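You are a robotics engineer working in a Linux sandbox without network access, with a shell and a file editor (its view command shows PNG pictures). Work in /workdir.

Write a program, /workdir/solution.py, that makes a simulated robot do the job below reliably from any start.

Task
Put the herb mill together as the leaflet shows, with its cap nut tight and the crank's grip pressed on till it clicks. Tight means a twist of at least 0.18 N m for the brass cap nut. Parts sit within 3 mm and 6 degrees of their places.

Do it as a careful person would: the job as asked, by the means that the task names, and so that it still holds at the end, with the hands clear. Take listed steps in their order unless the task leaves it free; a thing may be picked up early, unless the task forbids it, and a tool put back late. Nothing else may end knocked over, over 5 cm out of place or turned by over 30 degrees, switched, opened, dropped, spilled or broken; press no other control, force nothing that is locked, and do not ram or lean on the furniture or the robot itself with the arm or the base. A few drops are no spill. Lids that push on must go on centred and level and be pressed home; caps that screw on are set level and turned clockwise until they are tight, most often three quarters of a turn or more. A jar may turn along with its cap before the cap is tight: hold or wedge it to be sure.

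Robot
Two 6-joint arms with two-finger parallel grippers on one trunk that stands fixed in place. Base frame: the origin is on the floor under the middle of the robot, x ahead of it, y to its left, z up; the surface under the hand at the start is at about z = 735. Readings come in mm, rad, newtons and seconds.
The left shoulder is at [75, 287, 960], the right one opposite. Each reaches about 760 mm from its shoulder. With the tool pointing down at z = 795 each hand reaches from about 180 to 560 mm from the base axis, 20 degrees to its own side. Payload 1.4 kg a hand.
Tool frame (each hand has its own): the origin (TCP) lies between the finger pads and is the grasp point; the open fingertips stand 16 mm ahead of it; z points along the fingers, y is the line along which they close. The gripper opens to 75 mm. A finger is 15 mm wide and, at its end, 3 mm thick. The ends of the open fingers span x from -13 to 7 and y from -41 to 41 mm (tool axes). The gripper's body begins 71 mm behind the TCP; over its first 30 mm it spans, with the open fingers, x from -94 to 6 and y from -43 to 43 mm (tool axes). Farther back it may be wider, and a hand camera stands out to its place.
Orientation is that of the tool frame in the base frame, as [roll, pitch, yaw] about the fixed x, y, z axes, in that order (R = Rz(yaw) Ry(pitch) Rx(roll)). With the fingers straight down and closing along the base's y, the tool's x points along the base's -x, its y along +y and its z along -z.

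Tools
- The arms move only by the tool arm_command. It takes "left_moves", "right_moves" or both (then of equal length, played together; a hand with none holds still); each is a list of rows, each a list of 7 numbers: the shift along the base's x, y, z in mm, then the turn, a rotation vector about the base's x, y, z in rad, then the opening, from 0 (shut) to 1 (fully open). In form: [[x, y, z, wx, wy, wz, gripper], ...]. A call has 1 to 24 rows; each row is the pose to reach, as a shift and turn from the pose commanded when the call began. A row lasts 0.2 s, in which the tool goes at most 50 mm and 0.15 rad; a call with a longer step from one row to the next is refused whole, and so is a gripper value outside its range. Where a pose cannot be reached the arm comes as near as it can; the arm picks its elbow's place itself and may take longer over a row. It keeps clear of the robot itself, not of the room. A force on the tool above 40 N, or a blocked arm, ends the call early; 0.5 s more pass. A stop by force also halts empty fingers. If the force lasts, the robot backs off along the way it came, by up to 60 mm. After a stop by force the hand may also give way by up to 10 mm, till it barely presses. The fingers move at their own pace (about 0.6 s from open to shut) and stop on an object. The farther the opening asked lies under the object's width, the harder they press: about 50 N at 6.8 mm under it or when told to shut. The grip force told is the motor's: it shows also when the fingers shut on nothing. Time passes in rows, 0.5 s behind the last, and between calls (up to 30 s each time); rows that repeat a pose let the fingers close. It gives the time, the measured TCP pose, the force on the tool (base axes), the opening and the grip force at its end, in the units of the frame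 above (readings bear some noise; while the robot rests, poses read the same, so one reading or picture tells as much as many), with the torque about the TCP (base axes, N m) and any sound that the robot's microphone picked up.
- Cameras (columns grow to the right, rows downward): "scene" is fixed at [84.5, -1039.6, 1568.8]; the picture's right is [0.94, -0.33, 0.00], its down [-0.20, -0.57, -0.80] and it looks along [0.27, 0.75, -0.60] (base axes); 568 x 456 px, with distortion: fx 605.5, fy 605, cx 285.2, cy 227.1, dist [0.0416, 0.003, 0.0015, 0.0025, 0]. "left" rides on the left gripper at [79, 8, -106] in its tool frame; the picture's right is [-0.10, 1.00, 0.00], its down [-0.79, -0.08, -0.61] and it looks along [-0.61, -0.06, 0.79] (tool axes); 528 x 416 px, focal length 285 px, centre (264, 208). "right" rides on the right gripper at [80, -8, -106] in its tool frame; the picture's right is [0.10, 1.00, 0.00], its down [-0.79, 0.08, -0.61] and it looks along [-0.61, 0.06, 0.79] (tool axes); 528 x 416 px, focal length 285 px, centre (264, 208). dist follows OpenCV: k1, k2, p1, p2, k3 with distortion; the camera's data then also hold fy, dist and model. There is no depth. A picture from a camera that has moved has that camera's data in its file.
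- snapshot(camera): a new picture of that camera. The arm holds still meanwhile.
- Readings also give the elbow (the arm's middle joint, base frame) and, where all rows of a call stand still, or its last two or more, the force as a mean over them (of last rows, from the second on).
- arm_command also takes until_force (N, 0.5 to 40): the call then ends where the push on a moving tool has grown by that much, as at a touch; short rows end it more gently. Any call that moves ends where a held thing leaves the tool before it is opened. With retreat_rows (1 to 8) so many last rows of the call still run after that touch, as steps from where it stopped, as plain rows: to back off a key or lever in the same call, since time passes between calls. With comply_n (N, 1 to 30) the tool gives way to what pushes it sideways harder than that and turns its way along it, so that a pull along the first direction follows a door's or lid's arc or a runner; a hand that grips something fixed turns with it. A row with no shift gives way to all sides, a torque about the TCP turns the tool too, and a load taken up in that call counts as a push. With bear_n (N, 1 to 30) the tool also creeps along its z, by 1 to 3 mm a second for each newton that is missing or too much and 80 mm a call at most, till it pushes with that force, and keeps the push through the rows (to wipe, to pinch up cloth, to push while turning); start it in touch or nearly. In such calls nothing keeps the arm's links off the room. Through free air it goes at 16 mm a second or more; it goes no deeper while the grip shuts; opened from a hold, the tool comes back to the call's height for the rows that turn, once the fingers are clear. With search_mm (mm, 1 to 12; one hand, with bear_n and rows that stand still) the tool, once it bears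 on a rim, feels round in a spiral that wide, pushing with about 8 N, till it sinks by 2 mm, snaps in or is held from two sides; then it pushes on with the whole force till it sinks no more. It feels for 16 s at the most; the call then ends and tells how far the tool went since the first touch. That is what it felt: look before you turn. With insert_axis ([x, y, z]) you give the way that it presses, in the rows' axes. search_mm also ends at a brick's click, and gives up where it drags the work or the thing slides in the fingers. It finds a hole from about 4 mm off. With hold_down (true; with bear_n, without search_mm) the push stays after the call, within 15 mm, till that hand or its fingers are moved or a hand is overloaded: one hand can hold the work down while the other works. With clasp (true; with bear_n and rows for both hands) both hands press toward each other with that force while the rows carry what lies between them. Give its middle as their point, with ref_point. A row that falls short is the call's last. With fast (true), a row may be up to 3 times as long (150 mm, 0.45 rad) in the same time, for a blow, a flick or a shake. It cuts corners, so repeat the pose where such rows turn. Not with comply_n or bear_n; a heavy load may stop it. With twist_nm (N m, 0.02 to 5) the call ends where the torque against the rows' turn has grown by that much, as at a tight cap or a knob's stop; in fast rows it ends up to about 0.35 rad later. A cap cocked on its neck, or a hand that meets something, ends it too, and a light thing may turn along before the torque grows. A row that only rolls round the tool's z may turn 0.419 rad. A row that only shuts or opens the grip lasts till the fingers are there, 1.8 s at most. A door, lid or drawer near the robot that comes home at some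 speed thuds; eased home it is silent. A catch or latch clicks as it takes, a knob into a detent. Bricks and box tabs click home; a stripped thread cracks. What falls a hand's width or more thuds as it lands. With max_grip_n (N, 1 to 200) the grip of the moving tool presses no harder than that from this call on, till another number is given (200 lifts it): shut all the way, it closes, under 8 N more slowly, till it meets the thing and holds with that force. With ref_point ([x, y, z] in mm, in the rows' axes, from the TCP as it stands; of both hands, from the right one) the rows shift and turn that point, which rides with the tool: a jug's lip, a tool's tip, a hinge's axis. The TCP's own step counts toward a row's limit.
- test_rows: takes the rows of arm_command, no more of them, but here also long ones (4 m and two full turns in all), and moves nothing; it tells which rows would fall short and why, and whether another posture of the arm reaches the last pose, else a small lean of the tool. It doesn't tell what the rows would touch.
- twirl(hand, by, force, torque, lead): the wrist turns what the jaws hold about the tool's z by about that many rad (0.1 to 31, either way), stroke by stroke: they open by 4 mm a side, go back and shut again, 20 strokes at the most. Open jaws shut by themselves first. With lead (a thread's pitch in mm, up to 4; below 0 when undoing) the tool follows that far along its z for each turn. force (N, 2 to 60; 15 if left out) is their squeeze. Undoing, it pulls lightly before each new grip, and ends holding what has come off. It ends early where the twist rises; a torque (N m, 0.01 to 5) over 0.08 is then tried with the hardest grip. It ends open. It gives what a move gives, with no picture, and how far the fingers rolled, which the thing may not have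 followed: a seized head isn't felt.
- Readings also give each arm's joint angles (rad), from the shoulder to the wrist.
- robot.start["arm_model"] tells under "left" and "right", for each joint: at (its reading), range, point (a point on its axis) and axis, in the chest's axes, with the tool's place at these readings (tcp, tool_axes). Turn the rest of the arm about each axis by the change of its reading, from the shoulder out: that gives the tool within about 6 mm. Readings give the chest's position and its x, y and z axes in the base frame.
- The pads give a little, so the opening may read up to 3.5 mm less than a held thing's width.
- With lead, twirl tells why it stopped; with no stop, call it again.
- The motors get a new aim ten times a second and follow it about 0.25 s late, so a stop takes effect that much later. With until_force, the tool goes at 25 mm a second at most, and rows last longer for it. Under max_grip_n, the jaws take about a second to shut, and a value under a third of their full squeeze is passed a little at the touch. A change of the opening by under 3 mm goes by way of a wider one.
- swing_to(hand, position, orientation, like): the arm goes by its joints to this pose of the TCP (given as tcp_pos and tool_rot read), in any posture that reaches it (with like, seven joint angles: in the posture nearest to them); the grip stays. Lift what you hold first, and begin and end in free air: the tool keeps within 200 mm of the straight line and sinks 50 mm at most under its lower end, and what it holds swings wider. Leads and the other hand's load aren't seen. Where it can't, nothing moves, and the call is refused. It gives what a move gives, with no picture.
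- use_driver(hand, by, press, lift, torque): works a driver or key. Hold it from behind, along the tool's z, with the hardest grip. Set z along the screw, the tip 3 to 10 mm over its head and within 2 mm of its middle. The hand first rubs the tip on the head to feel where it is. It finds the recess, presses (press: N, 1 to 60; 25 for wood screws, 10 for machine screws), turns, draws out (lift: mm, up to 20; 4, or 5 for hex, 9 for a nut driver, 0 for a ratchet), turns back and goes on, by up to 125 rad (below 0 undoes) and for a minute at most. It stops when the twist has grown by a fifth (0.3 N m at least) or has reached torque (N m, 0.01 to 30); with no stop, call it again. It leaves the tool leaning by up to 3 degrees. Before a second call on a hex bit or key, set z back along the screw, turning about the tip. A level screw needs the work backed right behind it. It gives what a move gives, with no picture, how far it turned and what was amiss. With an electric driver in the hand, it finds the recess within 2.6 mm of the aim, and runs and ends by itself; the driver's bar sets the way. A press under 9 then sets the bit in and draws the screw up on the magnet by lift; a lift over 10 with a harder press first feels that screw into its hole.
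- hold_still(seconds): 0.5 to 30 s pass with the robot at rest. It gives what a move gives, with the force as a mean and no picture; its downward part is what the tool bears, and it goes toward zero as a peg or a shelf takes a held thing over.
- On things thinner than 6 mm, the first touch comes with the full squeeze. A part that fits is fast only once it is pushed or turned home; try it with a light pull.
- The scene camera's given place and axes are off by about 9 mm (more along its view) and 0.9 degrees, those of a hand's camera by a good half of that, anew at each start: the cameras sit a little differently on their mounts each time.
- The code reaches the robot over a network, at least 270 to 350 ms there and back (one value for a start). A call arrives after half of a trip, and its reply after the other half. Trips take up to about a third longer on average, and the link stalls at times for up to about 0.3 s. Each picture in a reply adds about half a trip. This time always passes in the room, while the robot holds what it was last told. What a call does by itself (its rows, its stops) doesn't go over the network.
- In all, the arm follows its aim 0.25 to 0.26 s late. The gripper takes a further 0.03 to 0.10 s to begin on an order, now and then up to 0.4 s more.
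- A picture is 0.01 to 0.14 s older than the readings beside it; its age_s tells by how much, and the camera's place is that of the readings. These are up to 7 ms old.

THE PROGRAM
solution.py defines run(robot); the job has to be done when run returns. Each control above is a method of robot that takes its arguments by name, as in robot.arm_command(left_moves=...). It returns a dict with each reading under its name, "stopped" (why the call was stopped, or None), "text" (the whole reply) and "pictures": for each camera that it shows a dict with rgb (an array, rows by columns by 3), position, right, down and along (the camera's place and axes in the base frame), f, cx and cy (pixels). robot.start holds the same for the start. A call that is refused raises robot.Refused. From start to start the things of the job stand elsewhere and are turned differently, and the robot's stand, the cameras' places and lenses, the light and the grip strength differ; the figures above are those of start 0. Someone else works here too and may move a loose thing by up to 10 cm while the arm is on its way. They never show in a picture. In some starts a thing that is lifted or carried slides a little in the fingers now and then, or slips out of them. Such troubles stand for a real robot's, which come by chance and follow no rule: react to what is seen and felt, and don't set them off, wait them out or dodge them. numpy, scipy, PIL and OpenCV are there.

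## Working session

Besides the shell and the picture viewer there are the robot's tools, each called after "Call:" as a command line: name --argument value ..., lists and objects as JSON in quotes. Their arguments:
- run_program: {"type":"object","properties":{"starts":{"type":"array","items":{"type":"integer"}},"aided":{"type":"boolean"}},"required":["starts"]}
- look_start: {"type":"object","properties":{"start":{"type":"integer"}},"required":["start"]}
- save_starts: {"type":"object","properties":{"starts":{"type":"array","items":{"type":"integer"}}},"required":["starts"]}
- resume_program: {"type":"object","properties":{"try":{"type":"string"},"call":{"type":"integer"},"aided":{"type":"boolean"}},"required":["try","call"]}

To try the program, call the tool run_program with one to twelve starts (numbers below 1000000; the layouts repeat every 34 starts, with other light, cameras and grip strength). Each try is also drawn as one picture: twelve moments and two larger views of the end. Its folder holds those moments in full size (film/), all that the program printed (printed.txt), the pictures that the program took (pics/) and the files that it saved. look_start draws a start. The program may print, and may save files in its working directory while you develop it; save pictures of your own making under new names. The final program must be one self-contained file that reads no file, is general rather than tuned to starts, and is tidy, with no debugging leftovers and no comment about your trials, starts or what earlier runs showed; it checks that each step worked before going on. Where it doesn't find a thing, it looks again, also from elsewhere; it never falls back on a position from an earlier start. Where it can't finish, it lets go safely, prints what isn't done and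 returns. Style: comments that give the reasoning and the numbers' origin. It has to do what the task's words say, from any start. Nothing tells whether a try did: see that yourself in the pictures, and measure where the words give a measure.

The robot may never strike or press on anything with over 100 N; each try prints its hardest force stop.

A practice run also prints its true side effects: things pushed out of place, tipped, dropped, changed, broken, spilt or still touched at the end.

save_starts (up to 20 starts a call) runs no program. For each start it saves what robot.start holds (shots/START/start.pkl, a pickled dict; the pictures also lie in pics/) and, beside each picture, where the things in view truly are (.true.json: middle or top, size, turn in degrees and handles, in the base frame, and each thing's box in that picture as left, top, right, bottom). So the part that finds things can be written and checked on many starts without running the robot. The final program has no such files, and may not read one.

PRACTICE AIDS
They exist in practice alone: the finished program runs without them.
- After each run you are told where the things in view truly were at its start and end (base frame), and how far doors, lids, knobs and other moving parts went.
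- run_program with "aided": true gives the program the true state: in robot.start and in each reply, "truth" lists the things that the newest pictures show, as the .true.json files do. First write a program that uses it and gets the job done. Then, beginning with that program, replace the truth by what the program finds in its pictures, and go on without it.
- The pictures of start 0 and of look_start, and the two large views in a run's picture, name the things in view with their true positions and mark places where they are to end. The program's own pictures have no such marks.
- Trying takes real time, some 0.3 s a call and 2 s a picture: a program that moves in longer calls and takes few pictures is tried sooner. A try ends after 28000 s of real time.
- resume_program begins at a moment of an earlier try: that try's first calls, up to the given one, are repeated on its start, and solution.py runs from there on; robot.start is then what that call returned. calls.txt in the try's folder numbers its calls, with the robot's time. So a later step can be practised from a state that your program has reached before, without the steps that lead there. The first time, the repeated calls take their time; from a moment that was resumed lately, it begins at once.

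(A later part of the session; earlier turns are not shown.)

```bash
cd /workdir; ls; wc -l src/*.py; cat mk.py; cat log.sh
```

```text
aims.py
cal.pkl
cal2.pkl
cal3.pkl
dev_head.py
dfit.py
dl.py
dv.py
e1.py
e10.py
e10f.py
e11.py
e12.py
e13.py
e14.py
e15.py
e16.py
e17.py
e2.py
e3.py
e4.py
e5.py
e6.py
e7.py
e8.py
e9.py
e_head.py
e_setup.py
ed.py
f1.py
f2.py
fake.py
kin.py
last.sh
lib0.py
log.sh
m2.py
m3.py
m4.py
m5.py
m_mill.py
mk.py
mos.py
n1.py
n2.py
n3.py
pics
q1.py
q2.py
q3.py
q4.py
q5.py
q6.py
q7.py
q8.py
refit.py
runs
sh.py
shots
solution.py
src
start0
t1.py
t2.py
t3.py
t4.py
tab.py
v
z1.py
z2.py
   110 src/a_geom.py
   164 src/b_shape.py
   267 src/c_arm.py
   133 src/d_parts.py
   165 src/e_view.py
    91 src/f_calib.py
   144 src/g_room.py
   120 src/h_plan.py
   176 src/i_hands.py
   286 src/j_stack.py
   187 src/k_nut.py
    93 src/m_job.py
  1936 total
import sys,glob,pickle,base64
src=''.join(open(f).read() for f in sorted(glob.glob('/workdir/src/*.py')))+open('/workdir/dev_head.py').read()
st='STATE = None\n'
if len(sys.argv)>2:
    d=sorted(glob.glob(sys.argv[2]))[-1]; S=pickle.load(open(d+'/notes.pkl','rb'))[1][sys.argv[3]]; L=pickle.load(open(d+'/log.pkl','rb'))
    last=[r for n,k,r in L[:S['call']+1] if 'left_opening' in r][-1]
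    S['start']={**last,'pictures':{h:{k:v for k,v in p.items() if k!='rgb'} for h,p in L[0][2]['pictures'].items()}}
    S['call']+=S.get('offset',0)
    st=f'import base64\nSTATE = pickle.loads(base64.b64decode({base64.b64encode(pickle.dumps(S))!r}))\n'; print(d,'call',S['call'])
open('/workdir/solution.py','w').write(src+st+open(sys.argv[1]).read())
compile(open('/workdir/solution.py').read(),'s','exec')
# log.sh dirglob from-pattern width [grep -v pattern]
for d in $1; do echo "#### $d"; cat $d/say.txt | sed 's/array//g; s/np.float64//g; s/, \+/,/g; s/\[ \+/[/g; s/  \+/ /g; s/(.TRUE.,(/T/g' | sed -n "/${2:-.}/,\$p" | grep -v "${4:-zzzz}" | cut -c1-${3:-200}; done
```

```bash
cd /workdir; cat src/a_geom.py src/b_shape.py
```

```text
import itertools
from functools import cache, cached_property
from types import SimpleNamespace

import cv2
import numpy as np
from scipy.spatial import ConvexHull
from scipy.spatial.distance import cdist
from scipy.spatial.transform import Rotation

# ---------------------------------------------------------------------------
# Poses: 4x4 matrices in mm, singly or in stacks. Angles are in degrees, except for
# joint angles and rotation vectors.
# ---------------------------------------------------------------------------

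UP = np.array([0.0, 0.0, 1.0])


def rodrigues(vector):
    return Rotation.from_rotvec(np.array(vector, float)).as_matrix()


def rotvec(matrix):
    return Rotation.from_matrix(matrix).as_rotvec()


def pose(place=(0, 0, 0), turn=np.eye(3)):
    out = np.zeros(np.broadcast_shapes(np.shape(place)[:-1], np.shape(turn)[:-2]) + (4, 4))
    out[..., :3, :3], out[..., :3, 3], out[..., 3, 3] = turn, place, 1
    return out


def turned(axis, angle):
    """A turn about the x, y or z axis (0, 1, 2) as a pose."""
    angle = np.radians(angle)
    out = pose(np.zeros(np.shape(angle) + (3,)))
    i, j = (axis + 1) % 3, (axis + 2) % 3
    out[..., i, i] = out[..., j, j] = np.cos(angle)
    out[..., j, i], out[..., i, j] = np.sin(angle), -np.sin(angle)
    return out


def at(x=0.0, y=0.0, z=0.0, yaw=0.0):
    return pose(np.stack(np.broadcast_arrays(x, y, z), -1)) @ turned(2, yaw)


def inv(T):
    back = np.swapaxes(T[..., :3, :3], -1, -2)
    return pose(-(back @ T[..., :3, 3:])[..., 0], back)


def apply(T, points):
    """Points (n x 3, or one) carried by a pose, or n points by each pose of a stack."""
    moved = np.asarray(points, float) @ np.swapaxes(T[..., :3, :3], -1, -2)
    return moved + (T[..., None, :3, 3] if np.ndim(points) > 1 else T[..., :3, 3])


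def shifted(T, by):
    return pose(T[..., :3, 3] + by, T[..., :3, :3])


def nudged(T, step):
    """T shifted by step[:3] and turned about its own origin by step[3:] (outer axes)."""
    return pose(T[..., :3, 3] + step[..., :3], rodrigues(step[..., 3:]) @ T[..., :3, :3])


def gap(to, start):
    """The step that nudges `start` onto `to`."""
    turn = to[..., :3, :3] @ np.swapaxes(start[..., :3, :3], -1, -2)
    return np.concatenate([to[..., :3, 3] - start[..., :3, 3], rotvec(turn.reshape(-1, 3, 3)).reshape(turn.shape[:-1])], -1)


def norm(vector):
    return np.linalg.norm(vector, axis=-1)


def unit(vector):
    return np.asarray(vector, float) / np.maximum(norm(vector), 1e-9)[..., None]


def span(first, last, step):
    return np.linspace(first, last, int(np.ceil(norm(np.subtract(last, first).reshape(-1)) / step)) + 1)


def thinned(points, spacing):
    return points[np.unique(np.round(points / spacing), axis=0, return_index=True)[1]]


def wrap(angle, period=360.0):
    return (angle + period / 2) % period - period / 2


def heading(vector):
    return np.degrees(np.arctan2(vector[..., 1], vector[..., 0]))


def yaw_of(T):
    return np.degrees(np.arctan2(T[..., 1, 0] - T[..., 0, 1], T[..., 0, 0] + T[..., 1, 1]))


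def tilt_of(T):
    return np.degrees(np.arccos(np.clip(T[..., 2, 2], -1, 1)))


def swing_between(a, b):
    """The least rotation that takes direction a to direction b."""
    axis = np.cross(a, b)
    return rodrigues(unit(axis) * np.arctan2(norm(axis), np.dot(a, b)))


# ---------------------------------------------------------------------------
# Shapes: the edges that a camera can see of a thing, and its solids, which hide edges
# and stand in the hand's way.
# ---------------------------------------------------------------------------

class Shape:
    def __init__(self, spacing=1.5):
        self.spacing = spacing
        self.points = np.zeros((0, 3))
        self.tangents = np.zeros((0, 3))
        self.curved = []                    # turned surfaces: their outline depends on the view
        self.solids = []                    # each gives the signed distance of points
        self.cloud = np.zeros((0, 3))       # points that span the solids

    def _edge(self, points, tangents):
        self.points = np.vstack([self.points, points])
        self.tangents = np.vstack([self.tangents, tangents])
        return self

    def _along(self, length):
        count = max(2, int(length / self.spacing + 0.37))
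        return (np.arange(count)[:, None] + 0.5) / count

    def lines(self, *corners):
        for a, b in zip(np.array(corners, float), np.array(corners[1:], float)):
            share = self._along(norm(b - a))
            self._edge(a + share * (b - a), np.tile(unit(b - a), (len(share), 1)))
        return self

    def loop(self, corners, z):
        return self.lines(*[(x, y, z) for x, y in [*corners, corners[0]]])

    def circle(self, radius, z, frame=np.eye(4), arc=(0, 360)):
        first, last = np.radians(arc)
        angle = first + (last - first) * self._along(radius * (last - first))[:, 0]
        cos, sin, zero = np.cos(angle), np.sin(angle), 0 * angle
        return self._edge(apply(frame, np.c_[radius * cos, radius * sin, z + zero]),
                          np.c_[-sin, cos, zero] @ frame[:3, :3].T)

    def convex(self, corners):
        planes = np.unique(ConvexHull(corners).equations.round(5), axis=0)
        self.solids.append(lambda X: (planes[:, :3] @ X.T + planes[:, 3:]).max(0))
        self.cloud = np.vstack([self.cloud, corners])
        return self

    def prism(self, corners, low, high, edges=True):
        if edges:
            self.loop(corners, low).loop(corners, high)
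            for x, y in corners if len(corners) == 4 else ():
                self.lines((x, y, low), (x, y, high))
        return self.convex([(x, y, z) for x, y in corners for z in (low, high)])

    def box(self, x0, x1, y0, y1, low, high, edges=True):
        return self.prism(rectangle(x0, x1, y0, y1), low, high, edges)

    def lathe(self, profile, circles=(), outlines=(), frame=np.eye(4)):
        """A turned solid. profile: the (radius, z) corners of its section; circles: those
        corners that show as an edge; outlines: those sides (from corner i to the next)
        whose outline shows."""
        profile = np.array(profile, float)
        for i in circles:
            self.circle(*profile[i], frame)
        for i in outlines:
            a, b = profile[i], profile[i + 1]
            self.curved.append((frame, a + self._along(norm(b - a)) * (b - a), unit(b - a)[::-1] * [1, -1]))
        # The section's distance field, as a raster of 0.2 mm.
        low, high = np.array([-20, profile[:, 1].min() - 20]), profile.max(0) + 20
        section = np.zeros(np.round((high - low) * 5 + 1).astype(int)[::-1], np.uint8)
        across = np.where(profile[:, :1] == 0, profile - [20, 0], profile)
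        cv2.fillPoly(section, [np.round((across - low) * 5).astype(np.int32)], 1)
        field = (cv2.distanceTransform(1 - section, cv2.DIST_L2, 5) - cv2.distanceTransform(section, cv2.DIST_L2, 5)) / 5
        back = inv(frame)

        def distance(X):
            X = apply(back, X)
            spot = np.c_[np.hypot(X[:, 0], X[:, 1]), X[:, 2]]
            inside = np.clip(spot, low, high)
            col, row = ((inside - low) * 5 + 0.4).astype(int).T
            return field[row, col] + np.abs(spot - inside).max(1) + 0.2
        self.solids.append(distance)
        rings = [apply(turned(2, np.arange(0, 360, 22.5)), (r, 0, z)) for r, z in profile]
        self.cloud = np.unique(np.vstack([self.cloud, apply(frame, np.vstack(rings))]).round(2), axis=0)
        return self

    def contour(self, eye):
        """The edge points that this shape shows to an eye, and at each the normal of the plane
        through the eye that touches the edge."""
        points, normals = [self.points], [np.cross(self.tangents, self.points - eye)]
        for frame, samples, (n_r, n_z) in self.curved:
            local = apply(inv(frame), eye)
            cos = (n_r * samples[:, 0] + n_z * (samples[:, 1] - local[2])) / (n_r * np.hypot(*local[:2]) + 1e-9)
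            r, z, cos = np.c_[samples, cos][np.abs(cos) < 0.97].T
            for side in (-1, 1):
                angle = np.arctan2(local[1], local[0]) + side * np.arccos(cos)
                c, s = np.cos(angle), np.sin(angle)
                points.append(apply(frame, np.c_[r * c, r * s, z]))
                normals.append(np.c_[n_r * c, n_r * s, n_z + 0 * c] @ frame[:3, :3].T)
        points, normals = np.vstack(points), np.vstack(normals)
        shown = ~self.hides(points, eye)
        return points[shown], normals[shown]

    def distance(self, points):
        return np.min([solid(points) for solid in self.solids], 0)

    def hides(self, points, eye, margin=-0.35):
        """Which of the points this shape hides from the eye: rays are probed every 1.5 mm."""
        hidden = np.zeros(len(points), bool)
        box = np.array([self.cloud.min(0) - 2, self.cloud.max(0) + 2])
        rays = unit(eye - points)
        ends = (box[:, None] - points) / np.where(np.abs(rays) < 1e-6, 1e-6, rays)
        near, far = np.maximum(ends.min(0).max(1), 0), np.minimum(ends.max(0).min(1), norm(eye - points))
        steps = np.arange(0.7, min(200, (far - near).max(initial=0)), 1.5)
        ray, step = np.nonzero(near[:, None] + steps < far[:, None])
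        if len(ray):
            hidden[ray[self.distance(points[ray] + rays[ray] * (near[ray] + steps[step])[:, None]) < margin]] = True
        return hidden


class Group:
    """Shapes in poses, which show as one."""
    spacing = 1.5

    def __init__(self, members):
        self.members = members

    def contour(self, eye):
        found = []
        for shape, T in self.members:
            points, normals = shape.contour(apply(inv(T), eye))
            rows = np.c_[apply(T, points), normals @ T[:3, :3].T][::round(2 / shape.spacing)]
            for other, place in self.members:
                if other is not shape:
                    rows = rows[~other.hides(apply(inv(place), rows[:, :3]), apply(inv(place), eye))]
            found.append(rows)
        return np.hsplit(np.vstack(found), 2)


def rectangle(x0, x1, y0, y1):
    return [(x0, y0), (x1, y0), (x1, y1), (x0, y1)]


def finger_pieces(opening):
    """The fingers as convex pieces in the tool frame: plates with a straight edge at +x and
    a slanting one at -x that thicken outward (measured in the hand cameras)."""
    sections = [(16.3, -8.5, 5.1, 0.0, 2.8), (-11.0, -30.5, 5.4, 1.0, 7.4), (-44.6, -62.0, 5.6, 2.0, 21.4),
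                (-58.0, -94.0, 6.0, 2.0, 22.0)]
    return [np.array([(x, side * (y + opening / 2), z) for z, x0, x1, *ys in pair for x in (x0, x1) for y in ys])
            for side in (-1, 1) for pair in zip(sections, sections[1:])]


def hand_pieces(opening):
    return finger_pieces(opening) + [np.array(list(itertools.product((-94, 6), (-50, 50), (-100, -58))), float)]


def finger_edges(opening):
    """The open fingers' outline as the hand's own camera sees it."""
    shape = Shape(2.0).convex(np.eye(4, 3))
    for side in (-1, 1):
        outline = np.array([(-45, 1.8, -28.3), (-8.5, 0, 15.3), (5.1, 0, 16.4), (5.1, 2.8, 16.4),
                            (5.4, 7.4, -10.9), (5.6, 21.4, -44.6)])
        shape.lines(*(outline + [0, opening / 2, 0]) * [1, side, 1])
    return shape
```

```bash
cd /workdir; cat src/c_arm.py
```

```text
# ---------------------------------------------------------------------------
# The arms. Lengths and ranges are those of the arm model, with both arms' angles
# counted the same way round and the fifth from its middle.
# ---------------------------------------------------------------------------

BASES = {"left": np.array([60.0, 300.0, 0.0]), "right": np.array([60.0, -300.0, 0.0])}
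SHOULDER, UPPER_ARM, FOREARM, WRIST = (20.0, 960.0), 264.0, (-60.0, 245.0), 74.0
WRIST_TO_TCP = np.array([44.0, 0.0, 166.25])
JOINT_LOW = np.array([-2.58, -1.536, 0.035, -1.536, -1.536, -2.059])
JOINT_HIGH = np.array([2.58, 2.059, 3.054, 1.536, 1.536, 2.059])
DRAG = np.array([7, 16, 10, 8, 7, 8]) / 1000    # rad by which friction makes a joint trail its aim
STIFFNESS = np.array([80, 55, 55, 10, 10, 10]) * 1000      # N mm a radian, from each joint's lag under a load
PLAY = 0.0027      # rad to either side, in the first joint, which gravity doesn't hold against its gear
USUAL_ERRORS = np.radians([0, 0, -0.4, 0.4, 0, 0, 0, 0.45, 0.6, 2.0, 0, 0])      # see true_joints


def links(base, joints):
    """The frames at the shoulder, the elbow, the forearm's end, the wrist and the TCP."""
    a = np.moveaxis(np.degrees(joints), -1, 0)
    shoulder = pose(base) @ turned(2, a[0]) @ at(SHOULDER[0], 0, SHOULDER[1]) @ turned(1, a[1])
    elbow = shoulder @ at(z=UPPER_ARM) @ turned(1, a[2])
    forearm = elbow @ at(FOREARM[0], 0, FOREARM[1]) @ turned(1, a[3])
    wrist = forearm @ at(z=WRIST) @ turned(0, a[4]) @ turned(2, a[5])
    return shoulder, elbow, forearm, wrist, wrist @ pose(WRIST_TO_TCP)


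def forward(base, joints):
    return links(base, joints)[-1]


def inverse(base, T):
    """The joint angles for a tool pose, with the elbow up; NaN where it is out of reach."""
    wrist = apply(T, -WRIST_TO_TCP) - base
    swivel = np.arctan2(wrist[..., 1], wrist[..., 0])
    M = turned(2, -np.degrees(swivel)) @ T
    pitch = np.arctan2(M[..., 0, 2], M[..., 2, 2])
    out = norm(wrist[..., :2]) - SHOULDER[0] - WRIST * np.sin(pitch)
    up = wrist[..., 2] - SHOULDER[1] - WRIST * np.cos(pitch)
    length = np.hypot(*FOREARM)
    cos = (out ** 2 + up ** 2 - UPPER_ARM ** 2 - length ** 2) / (2 * UPPER_ARM * length)
    bend = np.arccos(np.where(np.abs(cos) <= 1, cos, np.nan))
    shoulder = np.arctan2(out, up) - np.arctan2(length * np.sin(bend), UPPER_ARM + length * np.cos(bend))
    elbow = bend - np.arctan2(*FOREARM)
    return np.stack([swivel, shoulder, elbow, wrap(pitch - shoulder - elbow, 2 * np.pi),
                     np.arcsin(np.clip(-M[..., 1, 2], -1, 1)), np.arctan2(M[..., 1, 0], M[..., 1, 1])], -1)


def levers(motor):
    """How far the hand stands out from each joint that bears its weight, per 400 mm."""
    upper, fore, hand = np.moveaxis(np.cumsum(motor[..., 1:4], -1), -1, 0)
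    third = (WRIST + 50 * np.cos(motor[..., 4])) * np.sin(hand)
    second = third + FOREARM[0] * np.cos(fore) + FOREARM[1] * np.sin(fore)
    return np.stack([0 * hand, second + UPPER_ARM * np.sin(upper), second, third, 0 * hand, 0 * hand], -1) / 400


def true_joints(motor, errors):
    """errors: each joint's offset from its motor's reading, then its sag under load."""
    return motor + errors[..., :6] + errors[..., 6:12] * levers(motor)


class Trouble(Exception):
    """A step did not work out."""


class Slip(Trouble):
    """The held part has left the fingers."""


class Arm:
    """One arm. It is steered in true poses and joint angles; `errors` and `mount`, which the
    cameras measure, link these to what the motors read."""

    def __init__(self, robot, hand):
        self.robot, self.hand, self.base = robot, hand, BASES[hand]
        self.errors = USUAL_ERRORS
        self.drag = np.array([-DRAG, DRAG])     # per joint, when it runs backward and forward
        self.doubt = np.tile([[1.0, 0.5], [0.5, 1.0]], (6, 1, 1)) * 0.008 ** 2      # the drag's covariance
        self.grip, self.held, self.hold = 1.0, None, None       # hold: the held part's pose in the tool frame
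        self.anchor = None      # the hold as the hand's own camera gave it
        self.width = 0.0        # the opening at which the part was taken
        self.clicked = False    # has a catch been heard since then?
        self.load, self.borne = 0.0, np.zeros(6)        # N that the aims allow for, and their lead for it
        self.adrift = True      # rows count from the last command; is that unknown?
        self.swivel = 0.0       # the first joint's angle behind its play
        self.read(robot.start)
        self.aim = self.motor.copy()
        picture = robot.start["pictures"][hand]
        axes = np.c_[picture["right"], picture["down"], picture["along"]]
        camera = pose(picture["position"], Rotation.from_matrix(axes).as_matrix())
        self.mount = self.mount_seen = inv(self.reading) @ camera

    def read(self, reply):
        self.reply = reply
        turn = Rotation.from_euler("xyz", reply[self.hand + "_tool_rot"]).as_matrix()
        self.reading = pose(reply[self.hand + "_tcp_pos"], turn)
        self.motor = inverse(self.base, self.reading)
        self.motor[0] = self.swivel = np.clip(self.swivel, self.motor[0] - PLAY, self.motor[0] + PLAY)
        self.opening = reply[self.hand + "_opening"]
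        self.force = np.array(reply[self.hand + "_force"])
        self.clicked |= any(sound in str(reply.get("heard")) for sound in ("snap", "click"))
        return reply

    @property
    def joints(self):
        return true_joints(self.motor, self.errors)

    @property
    def tool(self):
        return forward(self.base, self.joints)

    def motor_for(self, joints):
        motor = joints
        for _ in range(3):
            motor = motor + joints - true_joints(motor, self.errors)
        return motor

    def slack(self, joints):
        """How far, in rad, the nearest joint is from its end, or the elbow from straight."""
        motor = self.motor_for(joints)
        low = np.maximum(JOINT_LOW, [-9, -9, 0.55, -9, -1.3, -9])
        high = np.minimum(JOINT_HIGH, [9, 9, 2.75, 9, 1.3, 9])
        return np.nan_to_num(np.minimum(motor - low, high - motor).min(-1), nan=-1)

    def bearing(self, motor):
        """How far the aims must lead for the soft joints to bear the load."""
        heights = forward(self.base, motor + 1e-5 * np.eye(7, 6))[:, 2, 3]
        return self.load * (heights[:6] - heights[6]) / 1e-5 / STIFFNESS

    def send(self, aims, **options):
        """Plays motor aims, one a row. A call that is stopped ends the play."""
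        for first in range(0, len(aims), 20):
            part = np.clip(aims[first:first + 20], JOINT_LOW, JOINT_HIGH)
            rows = gap(forward(self.base, part), forward(self.base, self.aim))
            rows = np.c_[rows, np.full(len(rows), self.grip)].tolist()
            self.read(self.robot.arm_command(**{self.hand + "_moves": rows}, **options))
            self.aim = part[-1]
            halted = self.reply["stopped"] or any("out of reach" in key for key in self.reply)
            if halted:
                self.aim, self.adrift = self.motor.copy(), True
            if self.held and not self.grip and (self.opening < self.width / 2 or "left the tool" in str(halted)):
                raise Slip(f"the {self.held.name} slipped out of the fingers")
            if halted:
                return False
        return True

    def follow(self, path, pace=30.0, free=True, **options):
        """Runs through true joint angles at up to `pace` mm a row, easing in and out. The aim
        leads each moving joint by its drag; a joint with nothing to do is left to its friction."""
        knots = np.vstack([self.motor, self.motor_for(np.atleast_2d(path))])
        idle = np.abs(knots - self.motor).max(0) < 0.002
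        knots[:, idle] = self.motor[idle]
        fine = np.vstack([np.linspace(a, b, 8, endpoint=False) for a, b in zip(knots, knots[1:])] + [knots[-1]])
        tools = forward(self.base, fine)
        steps = gap(tools[1:], tools[:-1])
        length = np.r_[0, np.cumsum(np.maximum(norm(steps[:, :3]), 330 * norm(steps[:, 3:])) + 1e-6)]
        count = int(length[-1] / pace) + 4
        speeds = np.minimum(np.minimum(np.arange(1, count + 1) / 2, np.arange(count, 0, -1) ** 2 / 12), 1)
        marks = np.cumsum(speeds) / speeds.sum() * length[-1]
        motors = np.stack([np.interp(marks, length, column) for column in fine.T], -1)
        aims, lead, pivot, way = [], self.aim - self.motor, self.motor.copy(), np.zeros(6)
        rest = (lead - self.borne + self.drag.mean(0)) / 2
        for motor in motors:
            moving = np.abs(motor - pivot) > 0.001
            way = np.where(moving, np.sign(motor - pivot), way)
            pivot = np.where(moving, motor, pivot)
            self.borne = self.bearing(motor)
            wanted = np.where(way == 0, rest, self.drag[(way > 0) * 1, np.arange(6)]) + self.borne
            lead = lead + np.clip(wanted - lead, -0.015, 0.015)
            aims.append(motor + lead)
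        aims += list(motors[-1] + span(lead, wanted + 1e-6, 0.03)[1:])
        start = self.motor
        if way[0]:
            self.swivel = motors[:, 0].min() if way[0] > 0 else motors[:, 0].max()
        done = self.send(np.array(aims), **options)
        # The drag changes with the posture, mostly alike for both ways (a Kalman filter).
        self.doubt += np.array([[1, 0.85], [0.85, 1]]) * (0.001 ** 2 + (0.012 * np.ptp(knots[:, 1:4], axis=0).max()) ** 2)
        for joint in np.nonzero((way != 0) & (np.abs(self.motor - start) > 0.0005))[0] if done and free else ():
            doubt, side = self.doubt[joint], int(way[joint] > 0)
            gain = doubt[side] / (doubt[side, side] + (0.0015 if pace < 5 else 0.003) ** 2)
            self.drag[:, joint] += gain * np.clip(motors[-1] - self.motor, -0.03, 0.03)[joint]
            doubt -= np.outer(gain, doubt[side])
        # An idle joint that crept was led too far that way.
        crept = np.where((way == 0) & (np.abs(self.motor - start) > 0.002), self.motor - start, 0)
        self.drag -= 0.7 * np.clip(crept, -0.02, 0.02) * (done and free)
        if done and free and np.abs(crept).max() > 0.006:
            say("crept", self.hand, crept * 1000)
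        return done

    def line(self, target, pace=15.0, **options):
        """Takes the tool straight to a pose."""
        tool = self.tool
        path = inverse(self.base, nudged(tool, np.linspace(0, 1, 7)[1:, None] * gap(target, tool)))
        if np.isnan(path).any():
            raise Trouble("a pose is out of reach")
        return self.follow(path, pace, **options)

    # Small moves of all joints together stray by millimetres, as each sticks and slips. For fine
    # work the two wrist joints aim, and then the shoulder alone lowers the hand, on a known arc.

    def steered(self, point, target, free=(1, 3, 4)):
        """The joint angles at which a point in the tool frame is at a target, and how many mm
        a radian of each joint moves that point."""
        joints = self.joints
        for _ in range(4):
            here = apply(forward(self.base, joints), point)
            slopes = (apply(forward(self.base, joints + 1e-5 * np.eye(6)), point) - here) / 1e-5
            joints[list(free)] += np.linalg.solve(slopes[list(free), -len(free):].T, (target - here)[-len(free):])
        return joints, norm(slopes)

    def take_aim(self, point, target, within=0.3):
        """Sets the wrist so that the shoulder's arc leads a point to its target. Friction repeats
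        itself when a joint comes from the same side, so each try takes a run-up."""
        for tries in range(9):
            joints, rates = self.steered(point, target)
            change = (joints - self.joints) * [0, 0, 0, 1, 1, 0]
            change[np.abs(change) * rates < within * (1 + tries / 8)] = 0
            if not change.any():
                return
            goal = self.joints + change
            self.follow([goal - np.where((change == 0) | (change > 0.008), change, 0.008), goal], 1.5)

    def dip(self, point, height, pace=1.5, **options):
        """Lowers or raises a point to a height by the shoulder alone."""
        return self.follow(self.steered(point, height * UP, (1,))[0], pace, **options)

    def poise(self, target, point, rise):
        """Goes to where the shoulder's arc toward a tool pose begins, `rise` above it."""
        joints = inverse(self.base, target)
        reach = norm((apply(target, point) - self.base)[:2]) - SHOULDER[0]
        self.line(forward(self.base, joints - [0, rise / reach, 0, 0, 0, 0]), 5)

    def touch_down(self, target, point, within=0.9):
        """Ends the arc at a tool pose in free air; if the shoulder stops short or long, once more."""
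        goal = apply(target, point)
        for _ in range(4):
            self.take_aim(point, goal, within / 2)
            self.dip(point, goal[2])
            if norm(apply(self.tool, point) - goal) < 1.5 * within:
                break
            within *= 1.2
            self.dip(point, goal[2] + 7)

    def ease(self):
        """Stops pressing on whatever the tool touches."""
        self.borne = self.bearing(self.motor)
        return self.send(span(self.aim, self.motor + self.drag.mean(0) + self.borne, 0.02)[1:])

    def set_grip(self, opening, **options):
        self.grip = float(np.clip(opening / 75, 0, 1))
        return self.send(np.array([self.aim] * 2), **options)

    def resync(self):
        """Rows count from the last command, which is unknown at first and after a stop.
        A swing to where the tool is makes it known."""
        T = self.reading
        self.aim, self.adrift = inverse(self.base, T), False
        self.read(self.robot.swing_to(hand=self.hand, position=T[:3, 3].tolist(),
                                      orientation=Rotation.from_matrix(T[:3, :3]).as_euler("xyz").tolist(),
                                      like=list(self.reply[self.hand + "_joint angles"])))


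def tool_at(place, yaw=0.0, pitch=0.0, roll=0.0):
    """A tool pose: fingers down, the camera looking along `yaw`, then leaning by `pitch` so
    that the fingers point that way too, and by `roll` to the side."""
    return pose(place) @ turned(2, yaw) @ turned(0, roll) @ turned(1, 180 - np.asarray(pitch))
```

```bash
cd /workdir; cat src/d_parts.py src/e_view.py
```

```text
# ---------------------------------------------------------------------------
# The things of the job. Sizes were measured in the hand cameras. Each frame has z = 0 at
# the thing's underside, as it sits in the mill.
# ---------------------------------------------------------------------------

TABLE, BOARD_TOP = 735.0, 744.0
# The board (its long side along y), its peg and its two rails: x and y from and to, and height.
BOARD_BLOCKS = [(-150, 150, -400, 400, 9), (-35, -19, 305, 321, 21), (-90, -54, -249, -237, 21), (-90, -54, -307, -295, 21)]
STAND = np.array([(-200, -452, 0), (162, 452, 862)])       # the robot's own platform, corner to corner
PIN = 70.0      # from the crank's hole to its pin
PADS = np.array([0.0, 0.0, 9.0])        # the middle of the finger pads, in the tool frame


def mill_shape():
    """The opening for the catch box faces -y; the collar's notches lie on the x axis."""
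    shape = Shape(2.0).box(-69.4, 69.4, -69.4, 69.4, 3, 8.6).box(-68, 68, -68, 68, 0, 10.2, False)
    shape.box(-49.6, 49.6, 40, 50, 10, 50, False).lines((-49.6, 50, 10.2), (49.6, 50, 10.2))
    shape.box(-54, 54, -50, 54, 50, 57.6)
    shape.lathe([(28.3, 57.6), (34.85, 57.6), (34.85, 73.6), (28.3, 73.6)], [1], [1])
    shape.lathe([(0, 57.6), (4.1, 57.6), (4.1, 80.6), (2.9, 83.6), (0, 83.6)], [3], [1, 2])
    for s in (-1, 1):
        shape.box(s * 28.8, s * 49.6, -49.5, 50, 10, 50, False)
        shape.lines((s * 28.8, -49.5, 50), (s * 28.8, -49.5, 10.2), (s * 49.6, -49.5, 10.2), (s * 49.6, 50, 10.2),
                    (s * 49.6, 50, 50)).lines((s * 49.6, -49.5, 10.2), (s * 49.6, -49.5, 50))
        shape.circle(28.3, 73.6, arc=(s * 90 - 77.5, s * 90 + 77.5)).circle(34.85, 73.6, arc=(s * 90 - 80, s * 90 + 80))
        for y in (-6.1, 6.1):
            shape.lines((s * 27.6, y, 73.6), (s * 34.3, y, 73.6))
    return shape


def ring_shape():
    shape = Shape(1).lathe([(22.35, 0), (27.8, 0), (27.8, 28.1), (26.3, 30.4), (22.35, 30.4)], [1, 3, 4], [1, 2])
    return shape.box(26.8, 34.3, -3.45, 3.45, 7.2, 13.1).box(-34.3, -26.8, -3.45, 3.45, 7.2, 13.1)


def cone_shape():
    profile = [(0, 0), (17.6, 0), (8, 22.2), (6, 22.2), (6, 90), (2.7, 90), (2.7, 97), (2.7, 109.5), (1.8, 111), (0, 111)]
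    return Shape(1).lathe(profile, [1, 2, 4, 8], [1, 3, 6]).box(-4, 4, -4, 4, 90, 97, False)


def crank_shape():
    """The square hole is at the origin, the pin on the x axis."""
    half = [(-12, -9.5), (-9.5, -11.9), (12, -11.9), (PIN, -8.4), (PIN + 5, -7), (PIN + 8.4, -2.6)]
    shape = Shape(1).prism(half + [(x, -y) for x, y in half[::-1]], 0, 7).loop(rectangle(-4.3, 4.3, -4.3, 4.3), 7)
    return shape.lathe([(0, 7), (4, 7), (4, 23.4), (2.3, 25.4), (0, 25.4)], [1, 3], [1, 2], at(PIN))


def box_shape():
    """The front plate's back is at y = 0, the knob toward -y."""
    shape = Shape().box(-33.7, 33.7, -6.1, 0, 0.6, 38.8).box(-27.4, 27.4, 0, 82.2, 0, 3, False)
    for wall in ((-27.4, -23.9, 0, 82.2), (23.9, 27.4, 0, 82.2), (-27.4, 27.4, 78.7, 82.2), (-27.4, 27.4, 0, 3.5)):
        shape.box(*wall, 0, 36.1, False)
    for z in (0, 36.1):
        shape.lines((-27.4, 0, z), (-27.4, 82.2, z), (27.4, 82.2, z), (27.4, 0, z))
    for x in (-27.4, 27.4):
        shape.lines((x, 82.2, 0), (x, 82.2, 36.1))
    shape.loop(rectangle(-23.9, 23.9, 3.5, 78.7), 36.1).loop(rectangle(-23.9, 23.9, 3.5, 78.7), 3)
    return shape.lathe([(0, 0), (4.7, 0), (4.7, 8), (8, 11), (8, 19), (0, 19)], [4], [1, 2, 3], at(0, -6.1, 20) @ turned(0, 90))


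def board_shape():
    shape = Shape(6.0)
    for block in BOARD_BLOCKS:
        shape.box(*block[:4], 0, block[4], block is BOARD_BLOCKS[0])
    return shape


def grips(tips, width, leans, yaws=(0,), x=0.0, y=0.0, seats=True, cost=0.0):
    """Ways to hold a part: the tool's pose in the part's frame, the width between the fingers
    and the lean. The pads, 9 mm ahead of the TCP, meet over (x, y); the fingertips end at `tips`.
    seats: the part can be put into the mill in this hold; cost: how much less sure it is."""
    found = []
    for yaw, lean in itertools.product(yaws, leans):
        sin, cos = np.sin(np.radians(lean)), np.cos(np.radians(lean))
        height = tips + 7.3 * cos + max(5.1 * sin, -8.5 * sin)
        found.append(SimpleNamespace(tool=tool_at((x, y, height), yaw, lean) @ pose(-PADS), width=width, lean=lean,
                                     seats=seats, cost=cost + abs(lean) / 20))
    return found


class Part:
    def __init__(self, name, shape, spin=360, ways=(), seat=0.0, weight=0.0):
        """spin: the turn about z after which it is the same to the hand; seat: its height in
        the mill; weight: in N, where the arm feels it."""
        self.name, self.shape, self.grips, self.seat, self.weight = name, shape, ways, seat, weight
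        self.spins = turned(2, np.arange(0, 360, spin))
        self.middle = (shape.cloud.min(0) + shape.cloud.max(0)) / 2
        self.radius = norm(shape.cloud - self.middle).max()

    @cached_property
    def balance(self):
        """The centre of its weight."""
        grid = np.stack(np.meshgrid(*np.linspace(self.shape.cloud.min(0), self.shape.cloud.max(0), 30).T), -1).reshape(-1, 3)
        return grid[self.shape.distance(grid) < 0].mean(0)

    @cached_property
    def skin(self):
        """Points about 3 mm apart all over its convex hull."""
        points = [row for a, b, c in self.shape.cloud[ConvexHull(self.shape.cloud).simplices]
                  for left, right in span([a, a], [b, c], 4) for row in span(left, right, 3)]
        return thinned(np.array(points), 2)


ROUND, LEANS = 15, range(-30, 51, 10)
BOARD = Part("work board", board_shape())
MILL = Part("mill body", mill_shape(), 360, grips(67, 8.2, LEANS, range(0, 360, 15)), weight=10)
SCREEN = Part("brass screen", Shape(1).lathe(
    [(4.55, 0), (27.2, 0), (27.2, 2.7), (24.1, 2.7), (24.1, 1), (8.8, 1), (8.8, 14), (4.55, 14)], [1, 2, 3, 6, 7], [5]),
    ROUND, grips(4.5, 17.6, LEANS), 57.8)
RING = Part("ring burr", ring_shape(), 180, grips(16.5, 55.6, LEANS, range(0, 180, 15)), 60.8)
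CONE = Part("cone burr", cone_shape(), ROUND, grips(34, 12, range(-120, 121, 10)), 71.6)
HOPPER = Part("red hopper", Shape().lathe(
    [(28.6, 0), (31.6, 0), (31.6, 14.2), (46.8, 37.7), (46.8, 51.2), (44.35, 51.2), (44.35, 40), (22.15, 14.2),
     (28.6, 14.2)], [1, 4, 5, 7], [1, 2, 3]), ROUND, grips(41, 2.5, LEANS, (-90, 90), x=45.6), 78.2)
LID = Part("hopper lid", Shape().lathe(
    [(6.3, 0), (41.7, 0), (41.7, 5), (47.4, 6), (47.4, 8.4), (12.65, 12.6), (12.65, 25), (6.3, 25)], [4, 5, 6, 7], [5]),
    ROUND, grips(15, 25.3, LEANS), 122.5)
SPACER = Part("white spacer", Shape(1).lathe([(6.55, 0), (11, 0), (11, 14), (6.55, 14)], [1, 2, 3], [1]),
              ROUND, grips(3.5, 22, LEANS), 147.6)
# Held by its pin, the crank may swing down unless the fingers close along its length.
CRANK = Part("crank", crank_shape(), 360, grips(1, 24, LEANS, (0, 180), x=2)
             + grips(10, 8, LEANS, (60, 90, 120, 240, 270, 300), x=PIN, seats=False, cost=3.5)
             + grips(10, 8, LEANS, (0, 30, 150, 180, 210, 330), x=PIN, seats=False, cost=7), 161.6)
NUT = Part("brass cap nut", Shape(1).lathe(
    [(0, 0), (8.9, 0), (8.9, 3.6), (13.2, 3.6), (13.2, 13.5), (12.6, 14), (9, 16.9), (4.5, 18.8), (0, 19.6)], [1, 3, 5], [3, 5, 6]),
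    ROUND, grips(3.5, 26.4, LEANS), 170.8)
GRIP = Part("crank grip", Shape(1).lathe(
    [(0, 0), (8.1, 0), (13.3, 13), (13.8, 24.5), (11.7, 31.3), (5.7, 35.2), (0, 35.2)], [1, 4], [1, 2, 3, 4]),
    ROUND, grips(13, 27, LEANS), 168.6)
BOX = Part("catch box", box_shape(), 360, grips(18, 54.8, LEANS, (-90, 90), y=28) + grips(27, 9.6, LEANS, (0, 180), y=-1.3), 10.2)
PARTS = [SCREEN, RING, CONE, HOPPER, LID, SPACER, CRANK, NUT, GRIP, BOX]


# ---------------------------------------------------------------------------
# Seeing: a shape's edges are laid over a picture and its pose is moved till they fit.
# ---------------------------------------------------------------------------

def spread(sideways, height, tilt, spin):
    """How well a pose is known, as the inverse variances of a nudge: mm, mm, degrees, degrees."""
    return np.diag(np.r_[sideways, sideways, height, np.radians([tilt, tilt, spin])] ** -2.0)


class View:
    """A hand camera's picture, with the arm's readings at that time."""

    def __init__(self, arm, picture):
        self.arm, self.motor = arm, arm.motor
        self.rgb = np.asarray(picture["rgb"])
        self.focal, self.centre = picture["f"], np.array([picture["cx"], picture["cy"]])
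        # The square root evens out the contrast between light and shade.
        self.image = cv2.GaussianBlur(np.sqrt(self.rgb.astype(np.float32)) * 16, (0, 0), 0.6)
        self.pieces = hand_pieces(arm.opening)
        self.blockers = []      # (shape, pose) of other things that may hide an edge
        self.update()

    def update(self):
        """Places the camera as the arm's calibration now has it."""
        self.tool = forward(self.arm.base, true_joints(self.motor, self.arm.errors))
        self.camera = self.tool @ self.arm.mount

    @property
    def eye(self):
        return self.camera[:3, 3]

    def project(self, points):
        local = apply(inv(self.camera), points)
        return self.centre + self.focal * local[..., :2] / np.maximum(local[..., 2:], 1)

    def ray(self, pixel):
        return unit(np.r_[(pixel - self.centre) / self.focal, 1]) @ self.camera[:3, :3].T

    @cached_property
    def hulls(self):
        stand = apply(inv(self.tool), list(itertools.product(*STAND.T)))
        return [ConvexHull(piece).equations for piece in self.pieces + [stand]]

    def add_hand(self, arm):
        """The other hand hides things too."""
        self.hulls = self.hulls + [ConvexHull(apply(inv(self.tool) @ arm.tool, piece)).equations for piece in hand_pieces(arm.opening)]

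    def shows(self, points):
        """Which points lie in the picture and aren't behind the hand or another thing."""
        pixels = self.project(points)
        shown = ((pixels > 4) & (pixels < np.array(self.rgb.shape[1::-1]) - 4)).all(-1)
        ends, eye = apply(inv(self.tool), points), self.arm.mount[:3, 3]
        for planes in self.hulls:
            start, rate = planes[:, :3] @ eye + planes[:, 3] - 0.8, (ends - eye) @ planes[:, :3].T
            crossing = -start / np.where(np.abs(rate) < 1e-9, 1e-9, rate)
            enter, leave = np.where(rate < 0, crossing, 0).max(1), np.where(rate >= 0, crossing, 1).min(1)
            shown &= enter >= np.minimum(leave, 1)
        for shape, T in self.blockers:
            shown[shown] = ~shape.hides(apply(inv(T), points[shown]), apply(inv(T), self.eye))
        return shown

    def outline(self, shape, T):
        """A shape's visible edge points (in its own frame) and their planes' normals."""
        points, normals = shape.contour(apply(inv(T), self.eye))
        shown = self.shows(apply(T, points))
        return points[shown], normals[shown]

    def across(self, T, normals):
        return unit((normals @ T[:3, :3].T @ self.camera[:3, :3])[:, :2])

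    def edges(self, pixels, across, reach):
        """Per point, how far along `across` the likeliest edge lies, and how clear it is (0 to 1)."""
        steps = np.arange(-reach - 1, reach + 1.01, 0.5)
        lines = pixels[:, None] + steps[:, None] * across[:, None] - 0.5
        strip = 0
        for aside in (-1, 0, 1):
            spots = (lines + aside * (across[:, ::-1] * [1, -1])[:, None]).astype(np.float32)
            strip = strip + cv2.remap(self.image, spots, None, cv2.INTER_CUBIC, borderMode=cv2.BORDER_REPLICATE) / 3
        slope = norm(strip[:, 2:] - strip[:, :-2])
        before, here, after = slope[:, :-2], slope[:, 1:-1], slope[:, 2:]
        peak = (here >= before) & (here > after)
        offset = np.where(peak, steps[2:-2] + 0.25 * (before - after) / np.minimum(before - 2 * here + after, -1e-6), 0)
        clear = peak * here / (here + 8)
        best = np.arange(len(pixels)), (clear * np.exp(-0.5 * (offset / (0.6 * reach)) ** 2)).argmax(1)
        return offset[best], clear[best]

    @cached_property
    def edge_maps(self):
        """For 12 directions, how clearly an edge runs across that direction at each pixel."""
        gx, gy = cv2.Scharr(self.image, -1, 1, 0) / 32, cv2.Scharr(self.image, -1, 0, 1) / 32
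        xx, xy, yy = (gx * gx).sum(2), (gx * gy).sum(2), (gy * gy).sum(2)
        slopes = [np.sqrt(np.maximum(xx * c * c + 2 * xy * c * s + yy * s * s, 0))
                  for c, s in [(float(np.cos(a)), float(np.sin(a))) for a in np.arange(12) * np.pi / 12]]
        maps = []
        for k in range(12):
            excess = np.maximum(slopes[k] - slopes[k - 6], 0)
            maps.append(np.pad(cv2.GaussianBlur(excess / (excess + 5) * 255, (0, 0), 1.0).astype(np.uint8), 64))
        return np.array(maps)

    def slide(self, shape, T, reach):
        """Slides a shape's outline by up to `reach` pixels to where most edges lie under it.
        Gives the match (0 to 1) and the pose shifted across the line of sight."""
        points, normals = self.outline(shape, T)
        if len(points) < 12:
            return 0.0, T
        pick = np.linspace(0, len(points) - 1, min(len(points), 160)).astype(int)
        pixels = self.project(apply(T, points[pick]))
        ways = np.round(heading(self.across(T, normals[pick])) / 15).astype(int) % 12
        total = np.zeros((2 * reach + 1,) * 2, np.float32)
        for (col, row), way in zip(pixels.astype(int) + 64 - reach, ways):
            total += self.edge_maps[way, row:row + 2 * reach + 1, col:col + 2 * reach + 1]
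        row, col = np.unravel_index(total.argmax(), total.shape)
        middle = apply(T, points.mean(0))
        ray = self.ray(self.project(middle) + [col - reach, row - reach])
        return total.max() / 255 / len(pick), shifted(T, self.eye + ray * norm(middle - self.eye) - middle)

    def fit(self, shape, T, known, reaches=(4, 3, 2, 1.5, 1.5), expected=None):
        """Moves a pose till the shape's edges lie on those of the picture; `known` holds it near
        the expected pose. Gives the pose, the share of the outline that fits, and what this
        picture alone says about a nudge from it (normal equations `weight`, `pull`)."""
        expected = T if expected is None else expected
        fit = SimpleNamespace(pose=T, share=0.0, length=0.0, weight=np.zeros((6, 6)), pull=np.zeros(6), view=self)
        stretch = 0.0
        for count, reach in enumerate(reaches):
            if count % 2 == 0:
                points, normals = self.outline(shape, fit.pose)
            if len(points) < 10:
                break
            placed, across = apply(fit.pose, points), self.across(fit.pose, normals)
            spokes = placed - placed.mean(0)
            placed = placed + stretch * spokes
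            offset, clear = self.edges(self.project(placed), across, reach)
            local = apply(inv(self.camera), placed)
            scale = self.focal / local[:, 2:]
            slope = np.c_[across, -(across * local[:, :2]).sum(1) / local[:, 2]] * scale @ self.camera[:3, :3].T
            rows = np.c_[slope, np.cross(placed - fit.pose[:3, 3], slope), (slope * spokes).sum(1)]
            # Neighbouring points err alike: 8 pixels of outline count as one reading, good to 0.3 pixels.
            span = shape.spacing * scale[:, 0]
            weights = clear / (1 + (offset / (0.3 * reach)) ** 2) * span / 8 / 0.3 ** 2
            weight, pull = (rows.T * weights) @ rows, (rows.T * weights) @ offset
            # Blur and glare make an outline up to 0.3 pixels too wide or narrow, so its size is
            # left a little free; otherwise it would be taken for a change in distance.
            stiffness = (0.002 + 0.25 / np.mean(norm(spokes) * scale[:, 0])) ** -2
            own, shared, rest = weight[6, 6] + stiffness, weight[6, :6], pull[6] - stiffness * stretch
            fit.weight, pull = weight[:6, :6] - np.outer(shared, shared) / own, pull[:6] - shared * rest / own
            step = np.linalg.solve(fit.weight + known, pull + known @ gap(expected, fit.pose))
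            growth = (rest - shared @ step) / own
            fit.pose, fit.pull, stretch = nudged(fit.pose, step), pull - fit.weight @ step, stretch + growth
            fit.length = span.sum()
            fit.share = np.mean(np.minimum(clear / 0.4, 1) * (np.abs(offset - rows @ np.r_[step, growth]) < 0.7))
        return fit

    def seek(self, shape, T, known, reach, depths=(0,), expected=None):
        """Slides a shape to its likeliest place, at several distances, and fits it there. After a
        short reach, a fit that stays near T is preferred."""
        points = apply(T, self.outline(shape, T)[0])
        large = len(points) and np.ptp(self.project(points), axis=0).max() > 200
        sight = unit(points.mean(0) - self.eye) if len(points) else UP
        slides = sorted((self.slide(shape, shifted(T, sight * far), reach) for far in depths), key=lambda found: -found[0])
        starts = [(start, 0) for _, start in slides[:2] if reach] + [(T, 0.06)] * (reach <= 10)
        reaches = (9, 7, 5, 4) * bool(large and reach > 10) + (4, 3, 3, 2, 2, 1.5, 1.5)
        fits = [(self.fit(shape, start, known, reaches, T if expected is None else expected), bonus) for start, bonus in starts]
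        return max(fits, key=lambda found: found[0].share + found[1])[0]
```

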